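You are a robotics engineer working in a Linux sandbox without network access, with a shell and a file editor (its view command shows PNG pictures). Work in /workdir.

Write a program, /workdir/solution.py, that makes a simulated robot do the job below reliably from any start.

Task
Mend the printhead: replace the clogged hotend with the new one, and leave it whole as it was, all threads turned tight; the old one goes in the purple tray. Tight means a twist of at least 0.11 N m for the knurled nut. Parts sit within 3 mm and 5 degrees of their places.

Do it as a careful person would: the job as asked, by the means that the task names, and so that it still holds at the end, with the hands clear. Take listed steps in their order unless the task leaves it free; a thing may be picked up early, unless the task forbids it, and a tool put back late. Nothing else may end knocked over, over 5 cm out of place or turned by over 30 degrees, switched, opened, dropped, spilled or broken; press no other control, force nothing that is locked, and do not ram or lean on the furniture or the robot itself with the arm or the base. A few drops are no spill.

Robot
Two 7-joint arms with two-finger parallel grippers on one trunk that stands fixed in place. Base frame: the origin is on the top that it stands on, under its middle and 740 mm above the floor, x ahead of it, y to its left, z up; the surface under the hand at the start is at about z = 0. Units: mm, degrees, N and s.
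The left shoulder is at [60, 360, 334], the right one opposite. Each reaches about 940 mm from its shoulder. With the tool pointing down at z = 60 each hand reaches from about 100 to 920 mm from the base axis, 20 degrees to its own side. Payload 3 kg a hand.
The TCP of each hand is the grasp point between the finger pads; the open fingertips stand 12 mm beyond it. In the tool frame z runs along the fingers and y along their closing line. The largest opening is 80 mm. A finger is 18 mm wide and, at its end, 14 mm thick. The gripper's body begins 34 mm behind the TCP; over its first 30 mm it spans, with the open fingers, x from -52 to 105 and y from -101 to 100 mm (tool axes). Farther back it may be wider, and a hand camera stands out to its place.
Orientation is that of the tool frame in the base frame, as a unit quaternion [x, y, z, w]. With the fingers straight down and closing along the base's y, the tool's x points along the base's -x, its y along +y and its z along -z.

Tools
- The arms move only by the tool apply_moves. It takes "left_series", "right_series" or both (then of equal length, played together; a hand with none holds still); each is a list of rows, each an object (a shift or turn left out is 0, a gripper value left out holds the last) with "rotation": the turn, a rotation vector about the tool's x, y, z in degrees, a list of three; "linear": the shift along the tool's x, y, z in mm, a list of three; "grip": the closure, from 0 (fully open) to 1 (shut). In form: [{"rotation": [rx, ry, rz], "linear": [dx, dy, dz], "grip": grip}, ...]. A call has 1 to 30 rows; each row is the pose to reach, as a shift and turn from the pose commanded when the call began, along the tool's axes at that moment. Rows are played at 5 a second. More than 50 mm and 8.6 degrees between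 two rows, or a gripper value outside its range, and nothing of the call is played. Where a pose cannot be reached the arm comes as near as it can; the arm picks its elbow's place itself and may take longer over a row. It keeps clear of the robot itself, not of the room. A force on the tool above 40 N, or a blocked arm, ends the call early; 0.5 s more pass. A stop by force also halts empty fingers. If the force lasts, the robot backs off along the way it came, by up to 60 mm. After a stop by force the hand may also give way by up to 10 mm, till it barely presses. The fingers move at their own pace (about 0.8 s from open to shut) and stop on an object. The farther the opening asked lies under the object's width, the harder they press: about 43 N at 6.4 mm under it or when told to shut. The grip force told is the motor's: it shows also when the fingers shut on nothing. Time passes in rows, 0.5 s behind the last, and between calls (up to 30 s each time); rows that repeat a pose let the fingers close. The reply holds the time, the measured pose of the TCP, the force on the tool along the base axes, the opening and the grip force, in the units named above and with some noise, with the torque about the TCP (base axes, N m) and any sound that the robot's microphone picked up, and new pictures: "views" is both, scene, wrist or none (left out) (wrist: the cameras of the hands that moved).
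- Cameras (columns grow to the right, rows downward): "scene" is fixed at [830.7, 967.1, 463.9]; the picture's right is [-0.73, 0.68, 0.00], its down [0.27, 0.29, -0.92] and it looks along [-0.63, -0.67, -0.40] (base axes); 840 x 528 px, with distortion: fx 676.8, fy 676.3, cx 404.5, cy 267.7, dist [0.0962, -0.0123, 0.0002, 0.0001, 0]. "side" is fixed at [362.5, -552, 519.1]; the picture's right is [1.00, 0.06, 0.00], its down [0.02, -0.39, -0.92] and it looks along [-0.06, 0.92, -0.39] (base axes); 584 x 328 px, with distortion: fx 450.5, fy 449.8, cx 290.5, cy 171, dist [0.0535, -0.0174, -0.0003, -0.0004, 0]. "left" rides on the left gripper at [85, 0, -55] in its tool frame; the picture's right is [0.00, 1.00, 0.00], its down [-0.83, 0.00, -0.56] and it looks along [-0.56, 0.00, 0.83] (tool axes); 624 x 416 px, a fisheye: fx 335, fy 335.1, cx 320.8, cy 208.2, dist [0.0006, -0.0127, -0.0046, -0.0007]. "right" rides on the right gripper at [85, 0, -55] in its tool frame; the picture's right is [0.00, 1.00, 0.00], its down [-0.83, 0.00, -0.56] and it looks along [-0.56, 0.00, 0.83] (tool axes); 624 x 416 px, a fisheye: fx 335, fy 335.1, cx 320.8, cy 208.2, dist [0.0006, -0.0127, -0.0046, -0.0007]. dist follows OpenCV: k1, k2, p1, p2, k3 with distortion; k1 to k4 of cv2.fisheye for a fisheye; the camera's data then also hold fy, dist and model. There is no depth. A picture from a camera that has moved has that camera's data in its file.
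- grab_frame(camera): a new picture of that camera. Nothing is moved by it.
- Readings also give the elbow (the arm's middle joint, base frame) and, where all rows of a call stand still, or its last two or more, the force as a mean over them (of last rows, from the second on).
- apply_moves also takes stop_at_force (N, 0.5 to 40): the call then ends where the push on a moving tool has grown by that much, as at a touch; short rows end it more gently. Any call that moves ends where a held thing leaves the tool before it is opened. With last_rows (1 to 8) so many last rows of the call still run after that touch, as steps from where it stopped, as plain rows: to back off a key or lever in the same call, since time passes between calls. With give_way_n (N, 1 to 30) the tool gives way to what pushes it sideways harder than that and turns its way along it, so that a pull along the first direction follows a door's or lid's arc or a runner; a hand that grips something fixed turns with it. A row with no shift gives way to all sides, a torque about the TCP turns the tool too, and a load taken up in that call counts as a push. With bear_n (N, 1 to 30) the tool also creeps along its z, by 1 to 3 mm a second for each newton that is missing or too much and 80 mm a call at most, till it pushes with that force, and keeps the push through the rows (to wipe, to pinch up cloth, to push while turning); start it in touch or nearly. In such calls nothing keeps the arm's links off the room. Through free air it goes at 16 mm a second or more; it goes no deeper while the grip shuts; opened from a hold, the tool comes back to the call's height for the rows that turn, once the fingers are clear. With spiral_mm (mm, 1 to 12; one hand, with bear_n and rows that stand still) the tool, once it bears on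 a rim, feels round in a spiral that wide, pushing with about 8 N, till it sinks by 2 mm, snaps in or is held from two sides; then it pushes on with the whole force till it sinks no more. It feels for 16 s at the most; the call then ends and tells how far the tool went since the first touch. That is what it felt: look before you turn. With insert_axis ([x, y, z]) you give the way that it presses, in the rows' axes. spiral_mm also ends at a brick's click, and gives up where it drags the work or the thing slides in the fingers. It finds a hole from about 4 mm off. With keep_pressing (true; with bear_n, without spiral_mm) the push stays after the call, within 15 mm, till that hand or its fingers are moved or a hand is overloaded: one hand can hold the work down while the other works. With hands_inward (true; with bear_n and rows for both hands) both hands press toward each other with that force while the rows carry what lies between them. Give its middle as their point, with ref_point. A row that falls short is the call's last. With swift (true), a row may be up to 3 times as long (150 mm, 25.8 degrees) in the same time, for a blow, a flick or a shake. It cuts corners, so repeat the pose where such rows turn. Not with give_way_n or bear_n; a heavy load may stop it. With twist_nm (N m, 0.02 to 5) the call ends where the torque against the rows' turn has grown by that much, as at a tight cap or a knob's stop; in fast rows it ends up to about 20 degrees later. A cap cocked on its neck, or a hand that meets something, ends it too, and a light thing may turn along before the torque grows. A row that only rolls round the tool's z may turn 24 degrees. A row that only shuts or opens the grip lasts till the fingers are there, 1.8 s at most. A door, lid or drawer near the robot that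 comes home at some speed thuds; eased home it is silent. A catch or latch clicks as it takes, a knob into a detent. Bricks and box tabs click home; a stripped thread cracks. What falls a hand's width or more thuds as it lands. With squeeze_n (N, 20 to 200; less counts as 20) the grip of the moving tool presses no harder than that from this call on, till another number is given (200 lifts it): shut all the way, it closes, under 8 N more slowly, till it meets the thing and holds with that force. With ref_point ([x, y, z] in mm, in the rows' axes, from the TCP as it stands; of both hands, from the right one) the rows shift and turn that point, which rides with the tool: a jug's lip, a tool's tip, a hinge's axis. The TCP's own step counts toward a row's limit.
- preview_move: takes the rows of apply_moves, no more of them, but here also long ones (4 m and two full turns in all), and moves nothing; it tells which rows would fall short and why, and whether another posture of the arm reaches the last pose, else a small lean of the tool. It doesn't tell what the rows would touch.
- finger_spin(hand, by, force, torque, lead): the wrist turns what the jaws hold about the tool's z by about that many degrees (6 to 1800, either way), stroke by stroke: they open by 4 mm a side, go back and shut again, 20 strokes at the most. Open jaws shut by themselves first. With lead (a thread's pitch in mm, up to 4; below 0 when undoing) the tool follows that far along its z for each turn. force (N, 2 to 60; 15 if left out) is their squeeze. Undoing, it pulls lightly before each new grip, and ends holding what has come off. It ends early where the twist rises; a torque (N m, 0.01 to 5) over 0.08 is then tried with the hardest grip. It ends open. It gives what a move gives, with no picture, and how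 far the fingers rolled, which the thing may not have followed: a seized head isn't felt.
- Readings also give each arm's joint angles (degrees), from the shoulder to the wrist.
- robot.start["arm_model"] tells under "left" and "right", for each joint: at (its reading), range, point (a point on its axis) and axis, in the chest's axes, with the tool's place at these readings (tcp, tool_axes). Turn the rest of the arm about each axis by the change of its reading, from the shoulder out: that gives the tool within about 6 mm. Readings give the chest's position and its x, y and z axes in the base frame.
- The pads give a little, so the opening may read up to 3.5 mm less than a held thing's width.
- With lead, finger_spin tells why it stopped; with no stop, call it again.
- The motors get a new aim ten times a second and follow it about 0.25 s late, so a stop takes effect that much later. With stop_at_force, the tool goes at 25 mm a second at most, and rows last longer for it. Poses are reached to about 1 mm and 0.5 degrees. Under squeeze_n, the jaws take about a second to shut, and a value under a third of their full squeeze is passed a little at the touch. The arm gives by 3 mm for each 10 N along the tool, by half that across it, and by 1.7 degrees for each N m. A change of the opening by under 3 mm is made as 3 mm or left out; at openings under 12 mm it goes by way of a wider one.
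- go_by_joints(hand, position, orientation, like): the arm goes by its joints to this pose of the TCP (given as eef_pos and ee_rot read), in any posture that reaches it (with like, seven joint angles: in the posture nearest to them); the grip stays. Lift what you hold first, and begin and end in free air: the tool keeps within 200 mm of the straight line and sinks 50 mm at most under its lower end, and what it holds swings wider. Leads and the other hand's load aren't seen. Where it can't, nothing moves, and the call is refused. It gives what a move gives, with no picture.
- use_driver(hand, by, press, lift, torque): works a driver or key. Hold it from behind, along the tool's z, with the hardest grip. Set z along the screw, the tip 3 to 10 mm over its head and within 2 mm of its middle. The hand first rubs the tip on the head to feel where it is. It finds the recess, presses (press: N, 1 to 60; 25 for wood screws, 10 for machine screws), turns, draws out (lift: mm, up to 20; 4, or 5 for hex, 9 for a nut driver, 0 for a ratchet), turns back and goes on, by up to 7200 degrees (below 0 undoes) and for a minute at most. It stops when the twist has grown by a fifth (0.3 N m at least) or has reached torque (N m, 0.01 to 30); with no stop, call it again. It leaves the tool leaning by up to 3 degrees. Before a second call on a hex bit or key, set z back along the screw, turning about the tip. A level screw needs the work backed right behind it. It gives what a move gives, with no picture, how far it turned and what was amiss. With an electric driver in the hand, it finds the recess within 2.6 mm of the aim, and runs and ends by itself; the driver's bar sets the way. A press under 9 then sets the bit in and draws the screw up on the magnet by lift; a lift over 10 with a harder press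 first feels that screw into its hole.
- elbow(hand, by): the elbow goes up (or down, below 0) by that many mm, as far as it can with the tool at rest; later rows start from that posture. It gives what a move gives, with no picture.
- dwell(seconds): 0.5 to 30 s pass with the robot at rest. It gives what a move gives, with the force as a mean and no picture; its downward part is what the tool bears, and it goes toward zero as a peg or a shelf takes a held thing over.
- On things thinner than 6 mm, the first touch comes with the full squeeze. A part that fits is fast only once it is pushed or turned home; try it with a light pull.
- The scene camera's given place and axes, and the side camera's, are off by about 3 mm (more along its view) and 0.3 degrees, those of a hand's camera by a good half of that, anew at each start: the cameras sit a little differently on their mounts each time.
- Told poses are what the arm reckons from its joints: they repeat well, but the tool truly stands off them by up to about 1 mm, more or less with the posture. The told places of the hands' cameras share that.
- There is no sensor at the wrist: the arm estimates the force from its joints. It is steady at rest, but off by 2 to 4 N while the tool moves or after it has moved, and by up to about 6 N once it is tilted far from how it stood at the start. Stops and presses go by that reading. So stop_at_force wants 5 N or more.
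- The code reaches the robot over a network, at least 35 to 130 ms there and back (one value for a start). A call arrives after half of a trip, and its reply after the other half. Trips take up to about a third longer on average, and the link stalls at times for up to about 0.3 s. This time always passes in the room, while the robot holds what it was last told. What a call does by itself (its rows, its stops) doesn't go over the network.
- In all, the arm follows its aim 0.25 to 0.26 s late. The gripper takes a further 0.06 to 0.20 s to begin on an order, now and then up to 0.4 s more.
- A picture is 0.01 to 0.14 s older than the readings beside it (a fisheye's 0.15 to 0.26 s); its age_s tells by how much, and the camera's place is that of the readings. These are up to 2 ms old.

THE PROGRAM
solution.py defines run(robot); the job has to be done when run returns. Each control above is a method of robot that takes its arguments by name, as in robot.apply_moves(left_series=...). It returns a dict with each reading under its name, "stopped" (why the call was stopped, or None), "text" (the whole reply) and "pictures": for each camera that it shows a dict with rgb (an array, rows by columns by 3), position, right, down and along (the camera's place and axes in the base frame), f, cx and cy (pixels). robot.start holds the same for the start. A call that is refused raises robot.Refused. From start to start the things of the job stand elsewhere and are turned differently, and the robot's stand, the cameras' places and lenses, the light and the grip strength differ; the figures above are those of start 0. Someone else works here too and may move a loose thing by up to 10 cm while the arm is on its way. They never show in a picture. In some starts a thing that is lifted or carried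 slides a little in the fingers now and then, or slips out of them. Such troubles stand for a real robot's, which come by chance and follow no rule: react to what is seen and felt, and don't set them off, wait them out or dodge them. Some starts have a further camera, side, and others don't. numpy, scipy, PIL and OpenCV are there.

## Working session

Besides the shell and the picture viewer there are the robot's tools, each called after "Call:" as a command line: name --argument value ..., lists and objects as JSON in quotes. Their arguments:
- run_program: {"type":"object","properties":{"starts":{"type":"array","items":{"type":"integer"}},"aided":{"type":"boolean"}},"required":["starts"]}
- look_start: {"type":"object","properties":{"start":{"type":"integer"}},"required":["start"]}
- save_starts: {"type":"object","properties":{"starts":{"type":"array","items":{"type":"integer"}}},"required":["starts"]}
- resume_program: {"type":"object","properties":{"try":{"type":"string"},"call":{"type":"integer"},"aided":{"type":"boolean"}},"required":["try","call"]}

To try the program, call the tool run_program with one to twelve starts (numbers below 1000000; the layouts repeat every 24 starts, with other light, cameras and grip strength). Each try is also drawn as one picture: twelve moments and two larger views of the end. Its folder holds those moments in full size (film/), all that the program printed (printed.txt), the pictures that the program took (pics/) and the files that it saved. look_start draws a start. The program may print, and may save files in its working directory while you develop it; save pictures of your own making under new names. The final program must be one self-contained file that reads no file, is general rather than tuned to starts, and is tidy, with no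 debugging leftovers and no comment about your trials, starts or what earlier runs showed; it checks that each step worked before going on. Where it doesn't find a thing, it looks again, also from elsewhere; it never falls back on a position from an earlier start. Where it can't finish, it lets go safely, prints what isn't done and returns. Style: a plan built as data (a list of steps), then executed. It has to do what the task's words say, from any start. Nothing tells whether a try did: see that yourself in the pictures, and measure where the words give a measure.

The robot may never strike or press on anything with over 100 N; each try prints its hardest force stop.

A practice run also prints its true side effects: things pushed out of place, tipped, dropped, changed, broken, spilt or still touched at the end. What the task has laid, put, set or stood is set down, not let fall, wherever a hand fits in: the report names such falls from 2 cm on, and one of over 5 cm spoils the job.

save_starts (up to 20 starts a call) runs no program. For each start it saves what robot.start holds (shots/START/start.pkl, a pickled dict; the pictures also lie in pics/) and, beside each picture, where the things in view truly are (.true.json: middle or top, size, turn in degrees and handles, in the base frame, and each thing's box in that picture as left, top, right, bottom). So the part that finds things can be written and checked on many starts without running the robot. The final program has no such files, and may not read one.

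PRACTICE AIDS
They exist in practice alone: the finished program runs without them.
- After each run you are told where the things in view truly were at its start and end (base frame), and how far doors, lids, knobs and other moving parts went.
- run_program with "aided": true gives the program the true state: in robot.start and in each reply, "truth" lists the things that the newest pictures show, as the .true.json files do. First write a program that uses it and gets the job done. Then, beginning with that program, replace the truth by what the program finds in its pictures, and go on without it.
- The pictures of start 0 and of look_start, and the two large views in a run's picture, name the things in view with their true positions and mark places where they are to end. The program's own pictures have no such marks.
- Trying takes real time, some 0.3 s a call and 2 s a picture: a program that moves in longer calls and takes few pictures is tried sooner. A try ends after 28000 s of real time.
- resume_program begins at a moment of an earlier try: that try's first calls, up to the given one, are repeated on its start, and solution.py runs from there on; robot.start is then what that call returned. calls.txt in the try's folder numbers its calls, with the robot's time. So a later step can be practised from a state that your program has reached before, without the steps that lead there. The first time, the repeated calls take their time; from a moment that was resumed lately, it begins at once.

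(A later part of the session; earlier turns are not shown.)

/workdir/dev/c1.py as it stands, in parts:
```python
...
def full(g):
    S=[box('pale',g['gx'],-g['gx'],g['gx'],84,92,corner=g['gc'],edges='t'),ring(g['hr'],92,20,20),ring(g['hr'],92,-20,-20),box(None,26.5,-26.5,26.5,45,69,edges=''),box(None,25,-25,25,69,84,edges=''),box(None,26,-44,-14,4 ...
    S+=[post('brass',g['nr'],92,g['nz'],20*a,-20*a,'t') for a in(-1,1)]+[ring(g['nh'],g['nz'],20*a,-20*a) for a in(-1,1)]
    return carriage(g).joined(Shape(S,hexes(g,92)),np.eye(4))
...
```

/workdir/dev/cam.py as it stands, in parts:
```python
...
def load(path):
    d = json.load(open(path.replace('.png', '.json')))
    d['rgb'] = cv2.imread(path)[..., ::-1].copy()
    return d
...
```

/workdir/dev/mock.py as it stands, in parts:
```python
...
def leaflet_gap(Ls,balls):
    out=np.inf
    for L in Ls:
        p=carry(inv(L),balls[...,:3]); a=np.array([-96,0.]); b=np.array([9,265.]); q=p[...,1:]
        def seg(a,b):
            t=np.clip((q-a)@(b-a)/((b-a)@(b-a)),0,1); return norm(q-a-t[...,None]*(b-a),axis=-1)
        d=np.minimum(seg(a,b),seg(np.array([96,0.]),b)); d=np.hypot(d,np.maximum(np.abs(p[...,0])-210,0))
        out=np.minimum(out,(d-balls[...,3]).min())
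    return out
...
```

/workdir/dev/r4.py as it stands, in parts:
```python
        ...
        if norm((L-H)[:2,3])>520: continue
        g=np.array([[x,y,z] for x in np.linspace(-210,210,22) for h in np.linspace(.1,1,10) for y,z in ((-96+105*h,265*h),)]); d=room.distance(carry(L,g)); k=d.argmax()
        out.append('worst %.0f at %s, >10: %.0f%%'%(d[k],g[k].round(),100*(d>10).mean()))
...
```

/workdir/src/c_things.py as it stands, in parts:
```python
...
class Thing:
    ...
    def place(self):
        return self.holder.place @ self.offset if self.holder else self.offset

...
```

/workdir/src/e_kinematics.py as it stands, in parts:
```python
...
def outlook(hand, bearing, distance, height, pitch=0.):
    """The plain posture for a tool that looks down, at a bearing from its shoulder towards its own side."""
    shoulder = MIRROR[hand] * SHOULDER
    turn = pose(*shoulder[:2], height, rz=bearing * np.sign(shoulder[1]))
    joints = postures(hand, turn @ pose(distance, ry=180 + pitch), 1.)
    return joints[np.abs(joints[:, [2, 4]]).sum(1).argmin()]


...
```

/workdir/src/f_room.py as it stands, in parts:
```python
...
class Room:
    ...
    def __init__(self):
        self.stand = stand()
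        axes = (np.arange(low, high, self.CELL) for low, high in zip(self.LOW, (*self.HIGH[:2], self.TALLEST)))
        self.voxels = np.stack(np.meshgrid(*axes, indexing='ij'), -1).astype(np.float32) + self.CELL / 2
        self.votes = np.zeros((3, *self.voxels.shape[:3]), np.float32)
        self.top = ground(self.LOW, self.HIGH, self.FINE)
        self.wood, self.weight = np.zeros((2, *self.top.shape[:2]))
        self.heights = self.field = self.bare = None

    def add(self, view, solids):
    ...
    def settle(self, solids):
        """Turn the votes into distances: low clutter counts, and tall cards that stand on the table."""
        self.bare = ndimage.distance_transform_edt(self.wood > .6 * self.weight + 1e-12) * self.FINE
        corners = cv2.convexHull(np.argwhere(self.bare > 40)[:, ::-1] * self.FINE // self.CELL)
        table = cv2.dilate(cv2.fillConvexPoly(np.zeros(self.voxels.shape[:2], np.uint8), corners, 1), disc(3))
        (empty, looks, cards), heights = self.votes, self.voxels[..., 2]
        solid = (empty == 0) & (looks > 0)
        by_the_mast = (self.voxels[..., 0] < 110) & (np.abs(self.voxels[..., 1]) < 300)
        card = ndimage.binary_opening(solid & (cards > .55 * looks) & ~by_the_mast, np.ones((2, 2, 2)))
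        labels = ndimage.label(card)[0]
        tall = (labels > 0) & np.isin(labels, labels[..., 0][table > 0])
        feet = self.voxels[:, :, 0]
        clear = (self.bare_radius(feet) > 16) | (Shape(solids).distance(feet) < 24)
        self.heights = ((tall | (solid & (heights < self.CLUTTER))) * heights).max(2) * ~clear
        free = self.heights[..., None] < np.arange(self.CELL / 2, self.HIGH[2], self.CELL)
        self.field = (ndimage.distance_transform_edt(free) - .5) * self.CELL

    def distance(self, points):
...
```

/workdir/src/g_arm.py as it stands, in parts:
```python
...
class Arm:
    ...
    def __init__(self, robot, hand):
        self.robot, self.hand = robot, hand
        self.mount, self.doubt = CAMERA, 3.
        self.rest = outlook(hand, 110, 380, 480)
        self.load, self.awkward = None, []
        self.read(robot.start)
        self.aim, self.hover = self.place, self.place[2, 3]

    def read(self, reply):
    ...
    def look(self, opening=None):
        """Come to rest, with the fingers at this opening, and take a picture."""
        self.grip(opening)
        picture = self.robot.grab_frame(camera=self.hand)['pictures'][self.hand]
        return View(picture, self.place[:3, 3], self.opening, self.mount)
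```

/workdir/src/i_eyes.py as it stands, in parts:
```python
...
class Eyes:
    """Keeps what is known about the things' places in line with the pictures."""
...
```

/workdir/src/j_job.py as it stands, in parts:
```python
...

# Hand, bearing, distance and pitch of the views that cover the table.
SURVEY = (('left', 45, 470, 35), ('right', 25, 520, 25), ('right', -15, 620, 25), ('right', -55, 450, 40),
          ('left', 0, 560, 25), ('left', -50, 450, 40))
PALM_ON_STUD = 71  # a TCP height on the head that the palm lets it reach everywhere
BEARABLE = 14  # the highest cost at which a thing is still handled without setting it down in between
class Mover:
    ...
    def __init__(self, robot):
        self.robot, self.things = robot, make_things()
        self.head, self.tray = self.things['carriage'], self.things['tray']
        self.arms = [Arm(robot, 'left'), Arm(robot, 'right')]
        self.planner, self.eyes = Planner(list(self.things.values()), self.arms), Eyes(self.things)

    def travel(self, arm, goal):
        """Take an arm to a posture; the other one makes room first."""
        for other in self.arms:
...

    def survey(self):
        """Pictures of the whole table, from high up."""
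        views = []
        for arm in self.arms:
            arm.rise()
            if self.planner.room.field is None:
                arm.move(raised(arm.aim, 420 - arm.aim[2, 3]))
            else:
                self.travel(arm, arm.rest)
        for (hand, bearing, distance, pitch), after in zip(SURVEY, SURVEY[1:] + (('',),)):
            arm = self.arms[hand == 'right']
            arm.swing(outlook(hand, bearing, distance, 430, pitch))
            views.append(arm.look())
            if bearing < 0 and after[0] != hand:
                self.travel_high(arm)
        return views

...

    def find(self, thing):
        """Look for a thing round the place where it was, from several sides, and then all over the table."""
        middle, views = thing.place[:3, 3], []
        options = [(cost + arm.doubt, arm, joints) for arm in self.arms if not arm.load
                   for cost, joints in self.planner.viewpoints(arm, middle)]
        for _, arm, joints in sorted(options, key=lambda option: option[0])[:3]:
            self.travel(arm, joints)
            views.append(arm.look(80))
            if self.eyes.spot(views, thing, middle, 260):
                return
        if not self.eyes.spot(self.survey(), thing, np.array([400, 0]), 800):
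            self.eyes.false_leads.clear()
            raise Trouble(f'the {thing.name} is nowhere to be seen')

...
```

View /tmp/m.png

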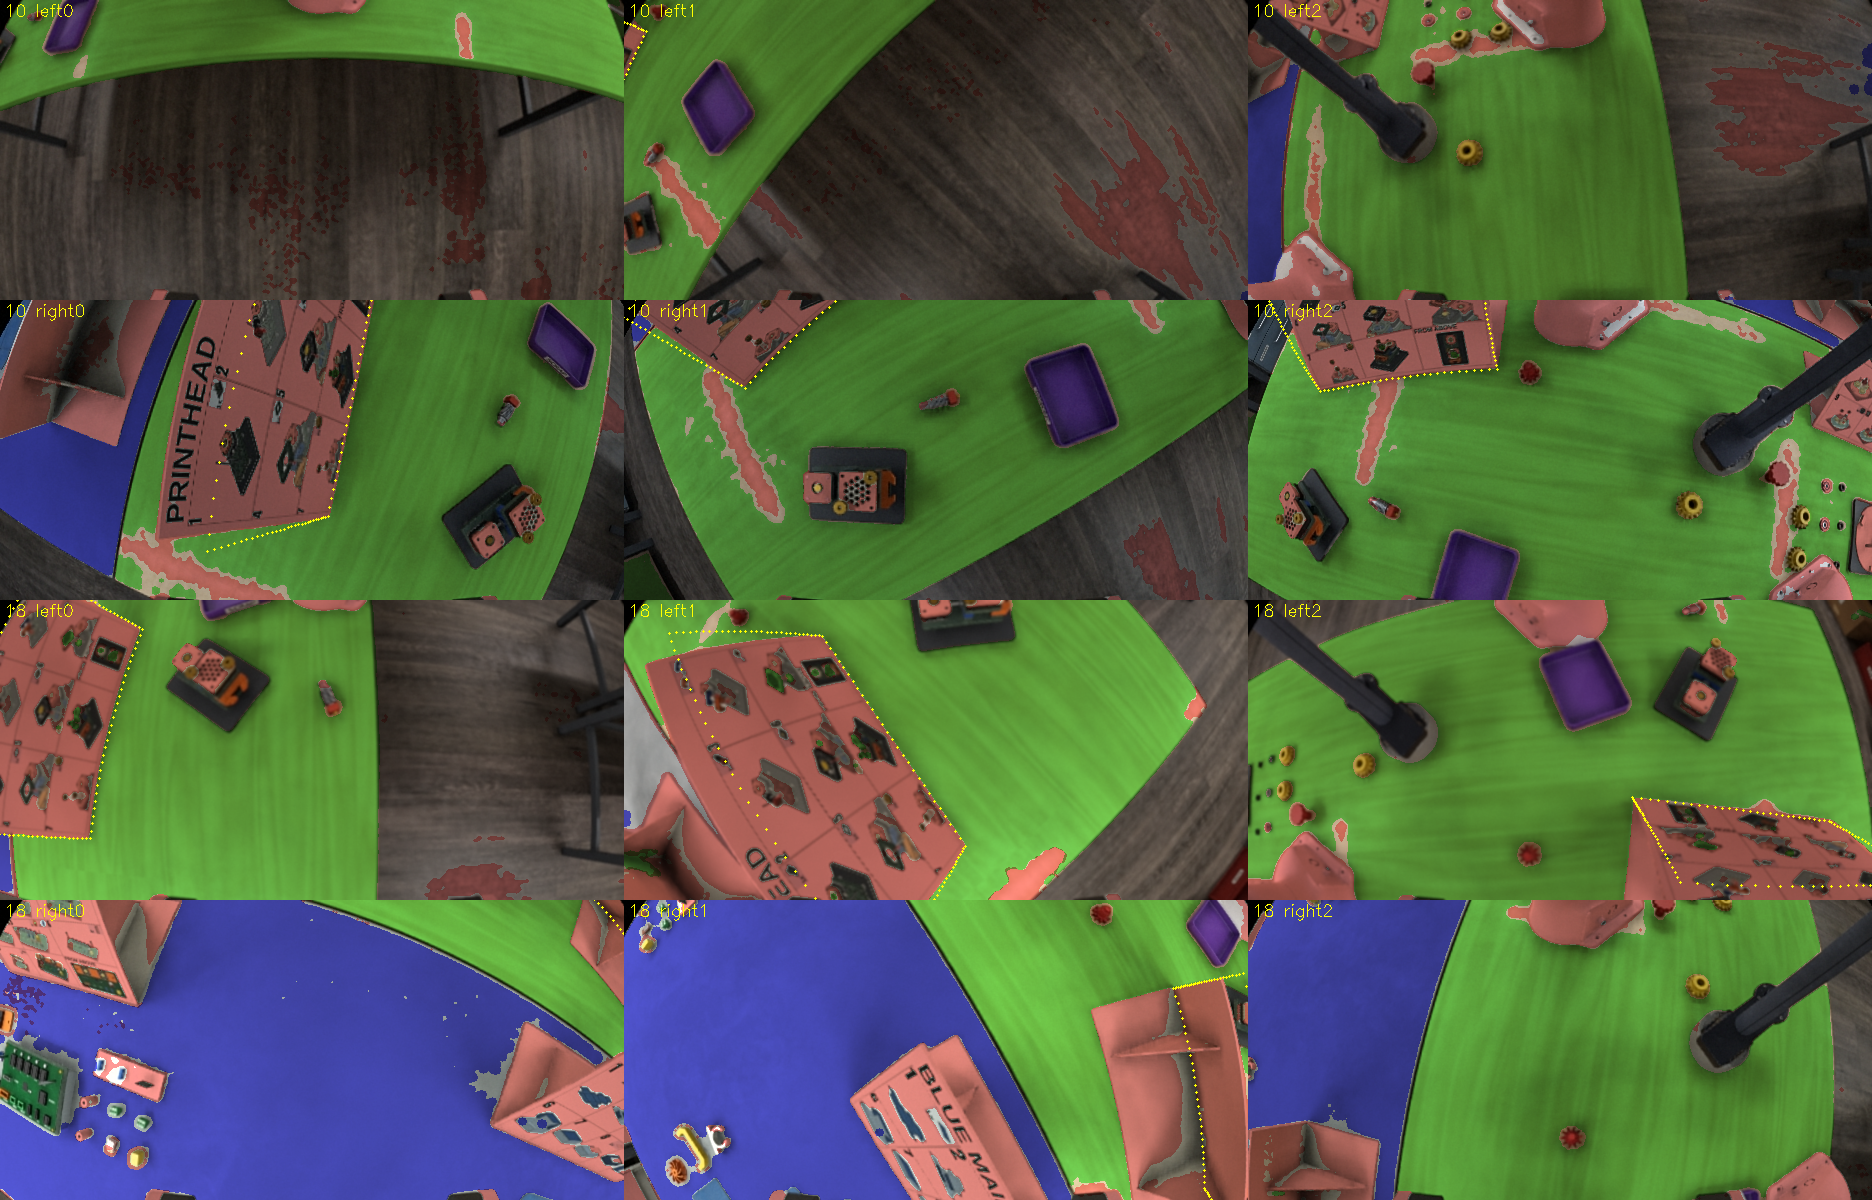

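```bash
cd /workdir; python3 - <<'E'
p='src/f_room.py'; s=open(p).read()
s=s.replace('''        tall = (labels > 0) & np.isin(labels, labels[..., 0][table > 0])
''','''        tall = (labels > 0) & np.isin(labels, labels[..., 0][table > 0])
        tall = ndimage.binary_propagation(tall, np.ones((1, 1, 3)), tall | ((empty == 0) & (looks < 2) & (heights > 90)))
''')
open(p,'w').write(s)
p='dev/r4.py'; s=open(p).read()
s=s.replace("(-96+105*h,265*h)","(-96+146*h,265*h)")
open(p,'w').write(s)
p='dev/mock.py'; s=open(p).read()
s=s.replace("b=np.array([9,265.])","b=np.array([50,265.])")
open(p,'w').write(s)
p='dev/r5.py'; s=open(p).read()
s=s.replace(",9,265]",",50,265]")
open(p,'w').write(s)
E
cd dev; time python3 r4.py
```

```text
0 ['worst 16 at [-210.  -52.   80.], >10: 1%']
1 ['worst 12 at [210.  50. 265.], >10: 0%']
2 ['worst 17 at [210.  50. 265.], >10: 0%']
3 ['worst 5 at [170. -67.  53.], >10: 0%']
4 ['worst 26 at [190.  50. 265.], >10: 3%', 'worst 20 at [190.  50. 265.], >10: 3%']
5 ['worst 10 at [210.  50. 265.], >10: 0%']
6 ['worst 30 at [130.  50. 265.], >10: 6%']
7 ['worst 24 at [ 70.  50. 265.], >10: 3%']
8 ['worst 17 at [210.  50. 265.], >10: 1%']
9 ['worst 10 at [210.  50. 265.], >10: 0%']
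10 ['worst 56 at [210.  50. 265.], >10: 10%']
11 ['worst 21 at [210.  50. 265.], >10: 4%']
12 ['worst 15 at [210.  50. 265.], >10: 1%']
13 ['worst 13 at [210.  50. 265.], >10: 0%']
14 ['worst 51 at [210.  50. 265.], >10: 7%', 'worst 25 at [210.  50. 265.], >10: 3%']
15 ['worst 31 at [210.  50. 265.], >10: 2%']
16 ['worst 36 at [210.  50. 265.], >10: 2%']
17 ['worst 16 at [-210.   50.  265.], >10: 2%']
18 ['worst 20 at [170.  50. 265.], >10: 3%']
19 ['worst 13 at [190.  50. 265.], >10: 3%']
20 []
21 ['worst 17 at [210.  50. 265.], >10: 0%']
22 ['worst 45 at [210.  50. 265.], >10: 8%']
23 ['worst 31 at [210.  50. 265.], >10: 2%']
real	0m36.712s
user	0m35.166s
sys	0m2.419s
```

View /tmp/m.png

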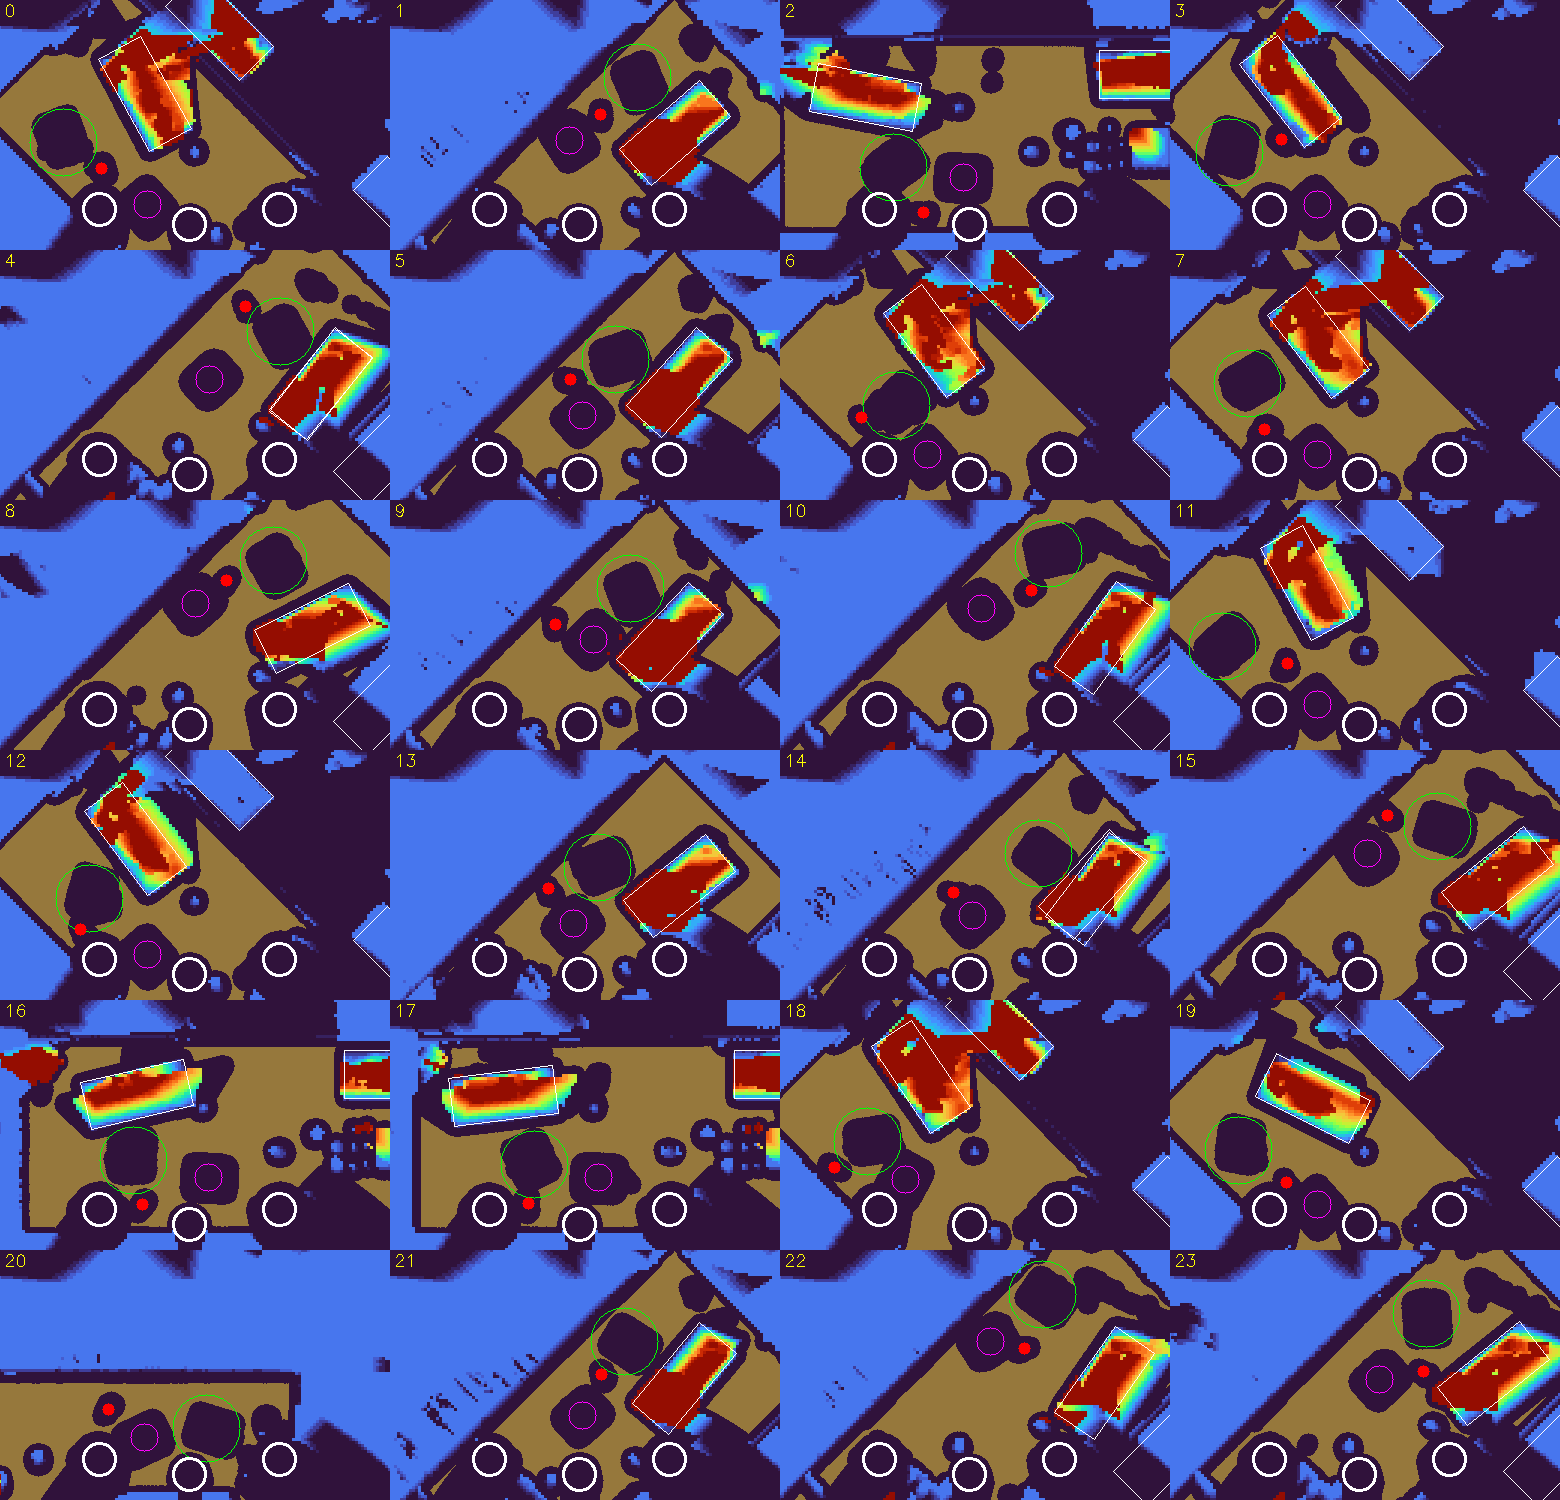

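```bash
cd /workdir; grep -l "left0\|'%s%d'" dev/e*.py; sed -n 1,60p dev/e8.py; python3 - <<'E'
import pickle,numpy as np
for l in range(24):
    s=pickle.load(open(f'/workdir/shots/{l}/start.pkl','rb')); print(l,s['left_eef_pos'],s['right_eef_pos'],np.round(s['left_joint angles']),np.round(s['right_joint angles']))
E
```

```text
def joints(a, p, R, like, what='joints'):
    try:
        a.take(a.r.go_by_joints(hand=a.h, position=list(map(float, p)), orientation=Rot.from_matrix(R).as_quat().tolist(), like=list(map(float, like))), what)
        log('        err', (a.p - p).round(2))
    except a.r.Refused as e:
        log('REFUSED', e); print('refused', what)
def normal(a, p, R):
    Q, E, W = ik(a.h, p, R); return Q[np.argmin(np.abs(Q[:, 4]) + np.abs(Q[:, 2]))]
def run(robot):
    L, Rr = Arm(robot, 'left'), Arm(robot, 'right')
    def view(a, az, r, z, pitch, name=None):
        sg = 1 if a.h == 'left' else -1
        p = np.array([60, 360 * sg, z]) + r * rz(sg * az)[:, 0]; R = down(sg * az, pitch)
        joints(a, p, R, normal(a, p, R), 'view')
        if name:
            a.take(robot.dwell(seconds=.5), 'dwell'); a.snap(a.h + name)
    for a in (L, Rr): a.go([a.p[0], a.p[1], 420], step=50)
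    view(L, 45, 470, 430, 35, '0'); view(Rr, 25, 520, 430, 25, '0'); view(Rr, -15, 620, 430, 25, '1'); view(Rr, -55, 450, 430, 40, '2'); view(Rr, 60, 450, 430, 0)
    view(L, 0, 560, 430, 25, '1'); view(L, -50, 450, 430, 40, '2')
    T = robot.start['truth']
    if START % 24 in (13, 14, 15, 21, 22):
        a = Rr; view(L, 90, 450, 430, 0)
        T = T + a.snap('park')['truth'] + pickle.load(open('shot_right2.pkl', 'rb'))['truth'] + pickle.load(open('shot_right1.pkl', 'rb'))['truth']
        t = [t for t in T if t['name'] == 'new hotend'][0]; yaw = t['yaw']; O = np.array(t['centre']) - rz(yaw) @ [0, -3.5, 11]
        p = O + [0, 0, 330]; R = down(yaw - 90); joints(a, p, R, normal(a, p, R))
        for k, (dy, z) in enumerate([(0, 130), (0, 60), (90, 60), (180, 60), (0, 45)]):
            p = O + [0, 0, z]; R = down(yaw - 90 + dy); joints(a, p, R, normal(a, p, R))
            a.take(robot.dwell(seconds=.5), 'dwell'); a.snap('n%d' % k)
        R0 = a.R.copy(); p0 = a.p.copy(); log('POS')
        def step(d, n=1, **kw):
            b = a.p.copy(); d = np.array(d, float)
            rep = robot.apply_moves(**{a.h + '_series': [{'linear': (a.R.T @ d * k / n).tolist()} for k in range(1, n + 1)]}, **kw)
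            a.p = np.array(rep[a.h + '_eef_pos']); log('step', d.round(2), n, kw, 'got', (a.p - b).round(2), 'from p0', (a.p - p0).round(2), rep[a.h + '_ee_rot'], rep['clock'])
        for d in [(0, 0, 0), (0, 0, 0), (0, 0, 30), (0, 0, 0), (0, 0, -20), (0, 0, 0), (0, 0, -5), (0, 0, -5)]: step(d)
        for k in range(4): step(p0 - a.p)
        for d in [(.3, 0, 0)] * 3 + [(-.3, 0, 0)] * 4 + [(0, .3, 0)] * 3 + [(0, -.3, 0)] * 4: step(d)
        step((0, 0, 20), 4); step((0, 0, -10), 5); step((0, 0, -10), 5, stop_at_force=8)
        for k in range(3): step(p0 - a.p)
        a.go([a.p[0], a.p[1], 150], step=50)
        t = [t for t in T if t['name'] == 'purple tray'][0]; O = np.array(t['top'])
        p = O + [0, 0, 150]; R = down(t['yaw']); joints(a, p, R, normal(a, p, R)); a.take(robot.dwell(seconds=.5), 'dwell'); a.snap('t0')
    print('done')
0 [416.6, 527.6, 304.7] [555.3, 69.6, 276.9] [-26. -25.   1. 149.   0.  56. -26.] [37. 21.  4. 98. -2. 61. 42.]
1 [615.6, 60.5, 262.4] [459.4, -380.8, 284.5] [ 24.  18.   4. 105.  -2.  57.  30.] [ -4. -22.   1. 150.   1.  53.  -3.]
2 [368.1, 543.0, 315.5] [484.5, 23.5, 326.8] [-32. -33.   1. 153.   0.  60. -31.] [ 38.   4.   5. 114.  -0.  62.  42.]
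3 [314.5, 433.1, 364.6] [519.1, 4.6, 260.8] [ -8. -56.  -6. 159.  -5.  77. -11.] [ 33.  11.   6. 116.  -1.  54.  39.]
4 [483.3, -30.7, 329.0] [381.4, -557.1, 319.1] [ 38.   5.   5. 113.  -0.  62.  43.] [-32. -30.   1. 150.   0.  60. -32.]
5 [604.4, 82.7, 259.2] [420.9, -377.7, 368.7] [ 22.  15.   6. 110.  -2.  55.  28.] [ -1. -35.  -2. 147.  -1.  68.  -2.]
6 [363.2, 506.2, 324.2] [605.7, 58.1, 359.9] [-26. -38.   0. 156.   0.  63. -26.] [35. 25.  3. 80. -1. 75. 38.]
7 [440.3, 528.7, 368.5] [578.0, 108.3, 319.5] [-24. -25.   0. 138.   0.  66. -24.] [40. 28.  3. 81. -2. 71. 43.]
8 [542.6, -71.3, 278.4] [430.6, -515.7, 264.9] [ -9.  36.  62.  98. -34.  68.  62.] [-23. -20.   0. 151.   0.  50. -23.]
9 [556.4, 3.3, 258.9] [489.4, -460.7, 268.8] [ 33.  15.   3. 110.  -1.  55.  36.] [-14. -14.   1. 144.   0.  50. -13.]
10 [542.3, -1.2, 336.3] [456.9, -416.8, 295.2] [ 33.   9.   4. 106.  -1.  65.  37.] [ -9. -23.   1. 148.   0.  55.  -8.]
11 [357.8, 437.3, 325.7] [552.1, 90.1, 317.0] [-15. -45.   1. 159.   1.  66. -15.] [38. 22.  5. 91. -2. 67. 44.]
12 [351.3, 506.6, 292.5] [544.7, 74.6, 311.6] [-31. -38.   4. 160.   3.  58. -29.] [39. 19.  4. 96. -1. 65. 43.]
13 [609.2, 141.5, 366.7] [535.2, -364.8, 342.3] [ 18.   6.   4. 106.  -0.  68.  22.] [ -0. -13.  -0. 131.   0.  61.  -0.]
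14 [642.1, -14.1, 271.9] [429.4, -516.5, 337.7] [34. 28. -2. 88.  1. 64. 32.] [-23. -26.  -0. 144.  -0.  62. -23.]
15 [480.6, -67.2, 367.7] [455.8, -493.5, 307.0] [ 28.   8.  18. 104.  -3.  69.  47.] [-19. -21.   1. 144.   0.  56. -19.]
16 [405.8, 468.0, 369.9] [484.5, 19.8, 364.0] [-16. -35.  -1. 146.  -0.  68. -17.] [ 38.   2.   4. 111.  -0.  67.  42.]
17 [440.2, 507.4, 335.5] [549.9, 104.1, 334.4] [-22. -24.   1. 143.   0.  61. -21.] [39. 23.  6. 87. -2. 70. 45.]
18 [408.8, 422.2, 359.0] [694.6, -360.5, 240.7] [-11. -36.   1. 149.   0.  68. -10.] [  1.  20.  -1. 105.   0.  55.  -0.]
19 [463.7, 486.2, 291.6] [633.7, 51.2, 294.5] [-18. -19.   1. 145.   0.  54. -18.] [32. 30.  4. 81. -2. 68. 37.]
20 [609.4, 86.2, 260.0] [479.6, -411.9, 352.0] [ 22.  15.   5. 109.  -2.  55.  28.] [ -8. -23.   0. 139.   0.  63.  -7.]
21 [663.7, -7.6, 277.6] [390.5, -378.9, 315.5] [26. 31.  7. 82. -4. 66. 34.] [ -6. -39.   2. 157.   2.  62.  -5.]
22 [656.5, 47.8, 285.0] [383.9, -375.9, 328.4] [27. 24.  1. 92. -0. 64. 28.] [ -3. -41.   0. 157.   0.  64.  -3.]
23 [638.5, 75.7, 262.9] [400.5, -456.7, 308.6] [ 23.  20.   4. 102.  -2.  58.  27.] [-17. -34.   2. 155.   1.  59. -17.]
```

```bash
cd /workdir; python3 - <<'E'
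p='src/j_job.py'; s=open(p).read()
a=s.index("    def survey(self):"); b=s.index("    def find(self, thing):")
s=s[:a]+'''    def survey(self):
        """Pictures of the whole table from high up, each time from somewhat other places."""
        shift, views = next(self.shifts), []
        for arm in self.arms:
            for bearing, distance, pitch in SURVEY[arm.hand]:
                self.travel(arm, outlook(arm.hand, bearing + shift, distance, 430, pitch))
                views.append(arm.look())
        return views

'''+s[b:]
a=s.index("# Hand, bearing"); b=s.index("PALM_ON_STUD = ")
s=s[:a]+'''# Bearing, distance and pitch of the views that cover the table.
SURVEY = {'left': ((45, 470, 35), (0, 560, 25), (-50, 450, 40)),
          'right': ((25, 520, 25), (-15, 620, 25), (-55, 450, 40))}
'''+s[b:]
s=s.replace('''Eyes(self.things)

''','''Eyes(self.things)
        self.shifts = itertools.cycle((0, 20, -12))

''',1)
open(p,'w').write(s)
p='src/g_arm.py'; s=open(p).read()
s=s.replace("self.aim, self.hover = self.place, self.place[2, 3]","self.aim, self.hover = self.place, 420")
open(p,'w').write(s)
p='src/f_room.py'; s=open(p).read()
s=s.replace('''        self.heights = self.field = self.bare = None
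''','''        self.bare = np.zeros(self.top.shape[:2])
        self.fill(np.full(self.voxels.shape[:2], self.TALLEST))

    def fill(self, heights):
        free = heights[..., None] < np.arange(self.CELL / 2, self.HIGH[2], self.CELL)
        self.heights, self.field = heights, (ndimage.distance_transform_edt(free) - .5) * self.CELL
''')
s=s.replace('''        self.heights = ((tall | (solid & (heights < self.CLUTTER))) * heights).max(2) * ~clear
        free = self.heights[..., None] < np.arange(self.CELL / 2, self.HIGH[2], self.CELL)
        self.field = (ndimage.distance_transform_edt(free) - .5) * self.CELL
''','''        self.fill(((tall | (solid & (heights < self.CLUTTER))) * heights).max(2) * ~clear)
''')
s=s.replace('''        tall = ndimage.binary_propagation(tall, np.ones((1, 1, 3)), tall | ((empty == 0) & (looks < 2) & (heights > 90)))
''','''        unseen = (empty == 0) & (looks < 2) & (heights > 2 * self.CLUTTER)
        tall = ndimage.binary_propagation(tall, np.ones((1, 1, 3)), tall | unseen)
''')
open(p,'w').write(s)
E
cd dev; (python3 mock.py 0 1 2 3 4 5 6 7 8 9 10 11 > /tmp/a.txt 2>&1 &  python3 mock.py 12 13 14 15 16 17 18 19 20 21 22 23 > /tmp/b.txt 2>&1; wait) & sleep 570; cat /tmp/a.txt /tmp/b.txt
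```

```text
12 FAIL undo the front nut right sim 108 calls 48 swings 21 pics 11 strokes 9 cpu 43 max 31 leaflet 62 (undo the front nut)
      Trying to undo the front nut: the right arm finds no way x6
13 OK  left sim 677 calls 373 swings 74 pics 52 strokes 42 cpu 48 max 7 leaflet 37 (put on the grille)
14 OK  left sim 664 calls 360 swings 59 pics 52 strokes 44 cpu 36 max 7 leaflet 55 (undo the rear nut)
15 FAIL take off the neck clamp right sim 262 calls 146 swings 28 pics 22 strokes 19 cpu 32 max 7 leaflet 100 (take off the cooling duct)
      Trying to take off the neck clamp: the right arm fell short x6
16 FAIL take off the shroud right sim 242 calls 129 swings 38 pics 19 strokes 18 cpu 49 max 27 leaflet 29 (undo the front nut)
      Trying to take off the shroud: the right hand does not get down to the shroud x6
17 OK  right sim 694 calls 372 swings 62 pics 53 strokes 42 cpu 48 max 6 leaflet 31 (put on the neck clamp)
18 FAIL put in the new hotend left sim 410 calls 233 swings 79 pics 29 strokes 18 cpu 97 max 34 leaflet 38 (put the clogged hotend in the purple tray)
      Trying to put in the new hotend: the right arm finds no way x6
19 FAIL take off the grille left sim 212 calls 101 swings 40 pics 14 strokes 18 cpu 39 max 21 leaflet 59 (undo the front nut)
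      Trying to undo the front nut: the left hand does not get down to the front nut x3
      Trying to take off the grille: the left arm fell short x6
20 FAIL undo the front nut left sim 116 calls 56 swings 24 pics 11 strokes 9 cpu 15 max 7 leaflet inf (None)
      Trying to undo the front nut: the left arm fell short x6
21 OK  right sim 643 calls 348 swings 50 pics 51 strokes 43 cpu 37 max 7 leaflet 51 (take off the grille)
22 OK  right sim 639 calls 347 swings 50 pics 51 strokes 42 cpu 48 max 7 leaflet 41 (take off the grille)
23 OK  right sim 652 calls 358 swings 59 pics 52 strokes 42 cpu 38 max 7 leaflet 56 (take off the shroud)
```

```bash
sleep 60; cat /tmp/a.txt; ps aux | grep mock | head
```

```text
agent     5159  0.0  0.0   4320  2624 ?        S    13:26   0:00 grep mock
```

```bash
sleep 120; cat /tmp/a.txt; cd /workdir/dev; python3 -u mock.py 20 15 -v
```

```text
0 FAIL put in the new hotend left sim 398 calls 230 swings 72 pics 30 strokes 18 cpu 80 max 31 leaflet 25 (put in the new hotend)
      Trying to take off the neck clamp: the left arm finds no way x1
      Trying to take off the neck clamp: the left hand does not get down to the clamp x3
      Trying to put the clogged hotend in the purple tray: the left arm finds no way x1
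      Trying to put in the new hotend: the right arm finds no way x5
      Trying to put in the new hotend: the left arm fell short x1
1 OK  left sim 721 calls 382 swings 85 pics 51 strokes 42 cpu 63 max 18 leaflet 23 (put on the cooling duct)
      Trying to take off the cooling duct: the left arm finds no way x2
2 FAIL measure the head right sim 47 calls 33 swings 19 pics 12 strokes 0 cpu 17 max 10 leaflet 114 (measure the head)
      Trying to measure the head: the right arm finds no way x6
3 OK  left sim 818 calls 448 swings 134 pics 53 strokes 43 cpu 67 max 9 leaflet -8 (put in the new hotend)
      Trying to take off the cooling duct: the left arm fell short x1
4 OK  right sim 644 calls 346 swings 49 pics 51 strokes 42 cpu 49 max 6 leaflet 44 (put on the cooling duct)
5 OK  left sim 696 calls 385 swings 86 pics 52 strokes 42 cpu 64 max 8 leaflet 29 (undo the rear nut)
      Trying to put on the cooling duct: the left arm finds no way x1
6 FAIL take the hands away right sim 712 calls 391 swings 81 pics 53 strokes 42 cpu 78 max 17 leaflet 5 (put on the fan)
      Trying to take the hands away: the right arm finds no way x6
7 FAIL take off the neck clamp left sim 287 calls 154 swings 35 pics 23 strokes 18 cpu 73 max 39 leaflet 40 (take off the cooling duct)
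      Trying to take off the cooling duct: the left arm finds no way x1
      Trying to take off the neck clamp: the left arm finds no way x6
8 OK  right sim 647 calls 351 swings 52 pics 52 strokes 42 cpu 47 max 7 leaflet 59 (find the things)
9 OK  left sim 689 calls 371 swings 72 pics 52 strokes 42 cpu 38 max 6 leaflet 29 (put on the shroud)
10 OK  right sim 637 calls 353 swings 52 pics 52 strokes 44 cpu 43 max 6 leaflet 75 (take off the grille)
11 FAIL put the clogged hotend in the purple tray left sim 316 calls 175 swings 42 pics 25 strokes 18 cpu 43 max 14 leaflet 60 (take off the fan)
      Trying to put the clogged hotend in the purple tray: the left arm finds no way x6
  find the things                          5.4s cpu 27 sim 11 swings [188. -68.   0.] ('r', [64, 8, -10, 93, 1, 119, -1])
  measure the head                         1.6s cpu 31 sim 12 swings [185.02 -69.05   0.  ] ('l', [87, 5, -13, 148, 2, 27, -185])
  undo the front nut                       3.6s cpu 58 sim 1 swings [171.89 -43.92 106.41] ('l', [164, 39, -81, 148, 62, 45, 45])
20 FAIL undo the front nut left sim 116 calls 56 swings 24 pics 11 strokes 9 cpu 11 max 5 leaflet inf (None)
      Trying to undo the front nut: the left arm fell short x6
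  find the things                          5.6s cpu 28 sim 12 swings [ 590. -314.    0.] ('r', [64, 8, -10, 93, 1, 119, -1])
  measure the head                         0.9s cpu 18 sim 4 swings [ 590.02 -312.05    0.  ] ('r', [10, 13, -4, 131, 2, 36, -99])
  undo the front nut                       1.9s cpu 64 sim 2 swings [ 710.14 -335.59    0.  ] ('r', [5, 41, -3, 103, 3, 36, -175])
  undo the rear nut                        2.3s cpu 65 sim 2 swings [ 686.44 -215.62    0.  ] ('r', [17, 40, -4, 105, 5, 35, -165])
  take off the grille                      3.6s cpu 21 sim 2 swings [ 781.91 -264.18    0.  ] ('r', [7, 53, 1, 80, -1, 47, -65])
  take off the fan                         3.6s cpu 20 sim 2 swings [ 469.98 -216.08    0.  ] ('r', [20, 17, 0, 149, 0, 14, -99])
  take off the shroud                      2.2s cpu 21 sim 2 swings [ 806.16 -383.95    0.  ] ('r', [-2, 57, 0, 73, 0, 51, -75])
  take off the cooling duct                3.7s cpu 22 sim 2 swings [ 326.17 -144.06    0.  ] ('r', [30, 7, 7, 165, -7, 8, -29])
  take off the neck clamp                  0.1s cpu 4 sim 0 swings [ 584.23 -331.23   45.  ] ('r', [30, 7, 7, 165, -7, 8, -29])
15 FAIL take off the neck clamp right sim 262 calls 146 swings 28 pics 22 strokes 19 cpu 24 max 6 leaflet 100 (take off the cooling duct)
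      Trying to take off the neck clamp: the right arm fell short x6
```

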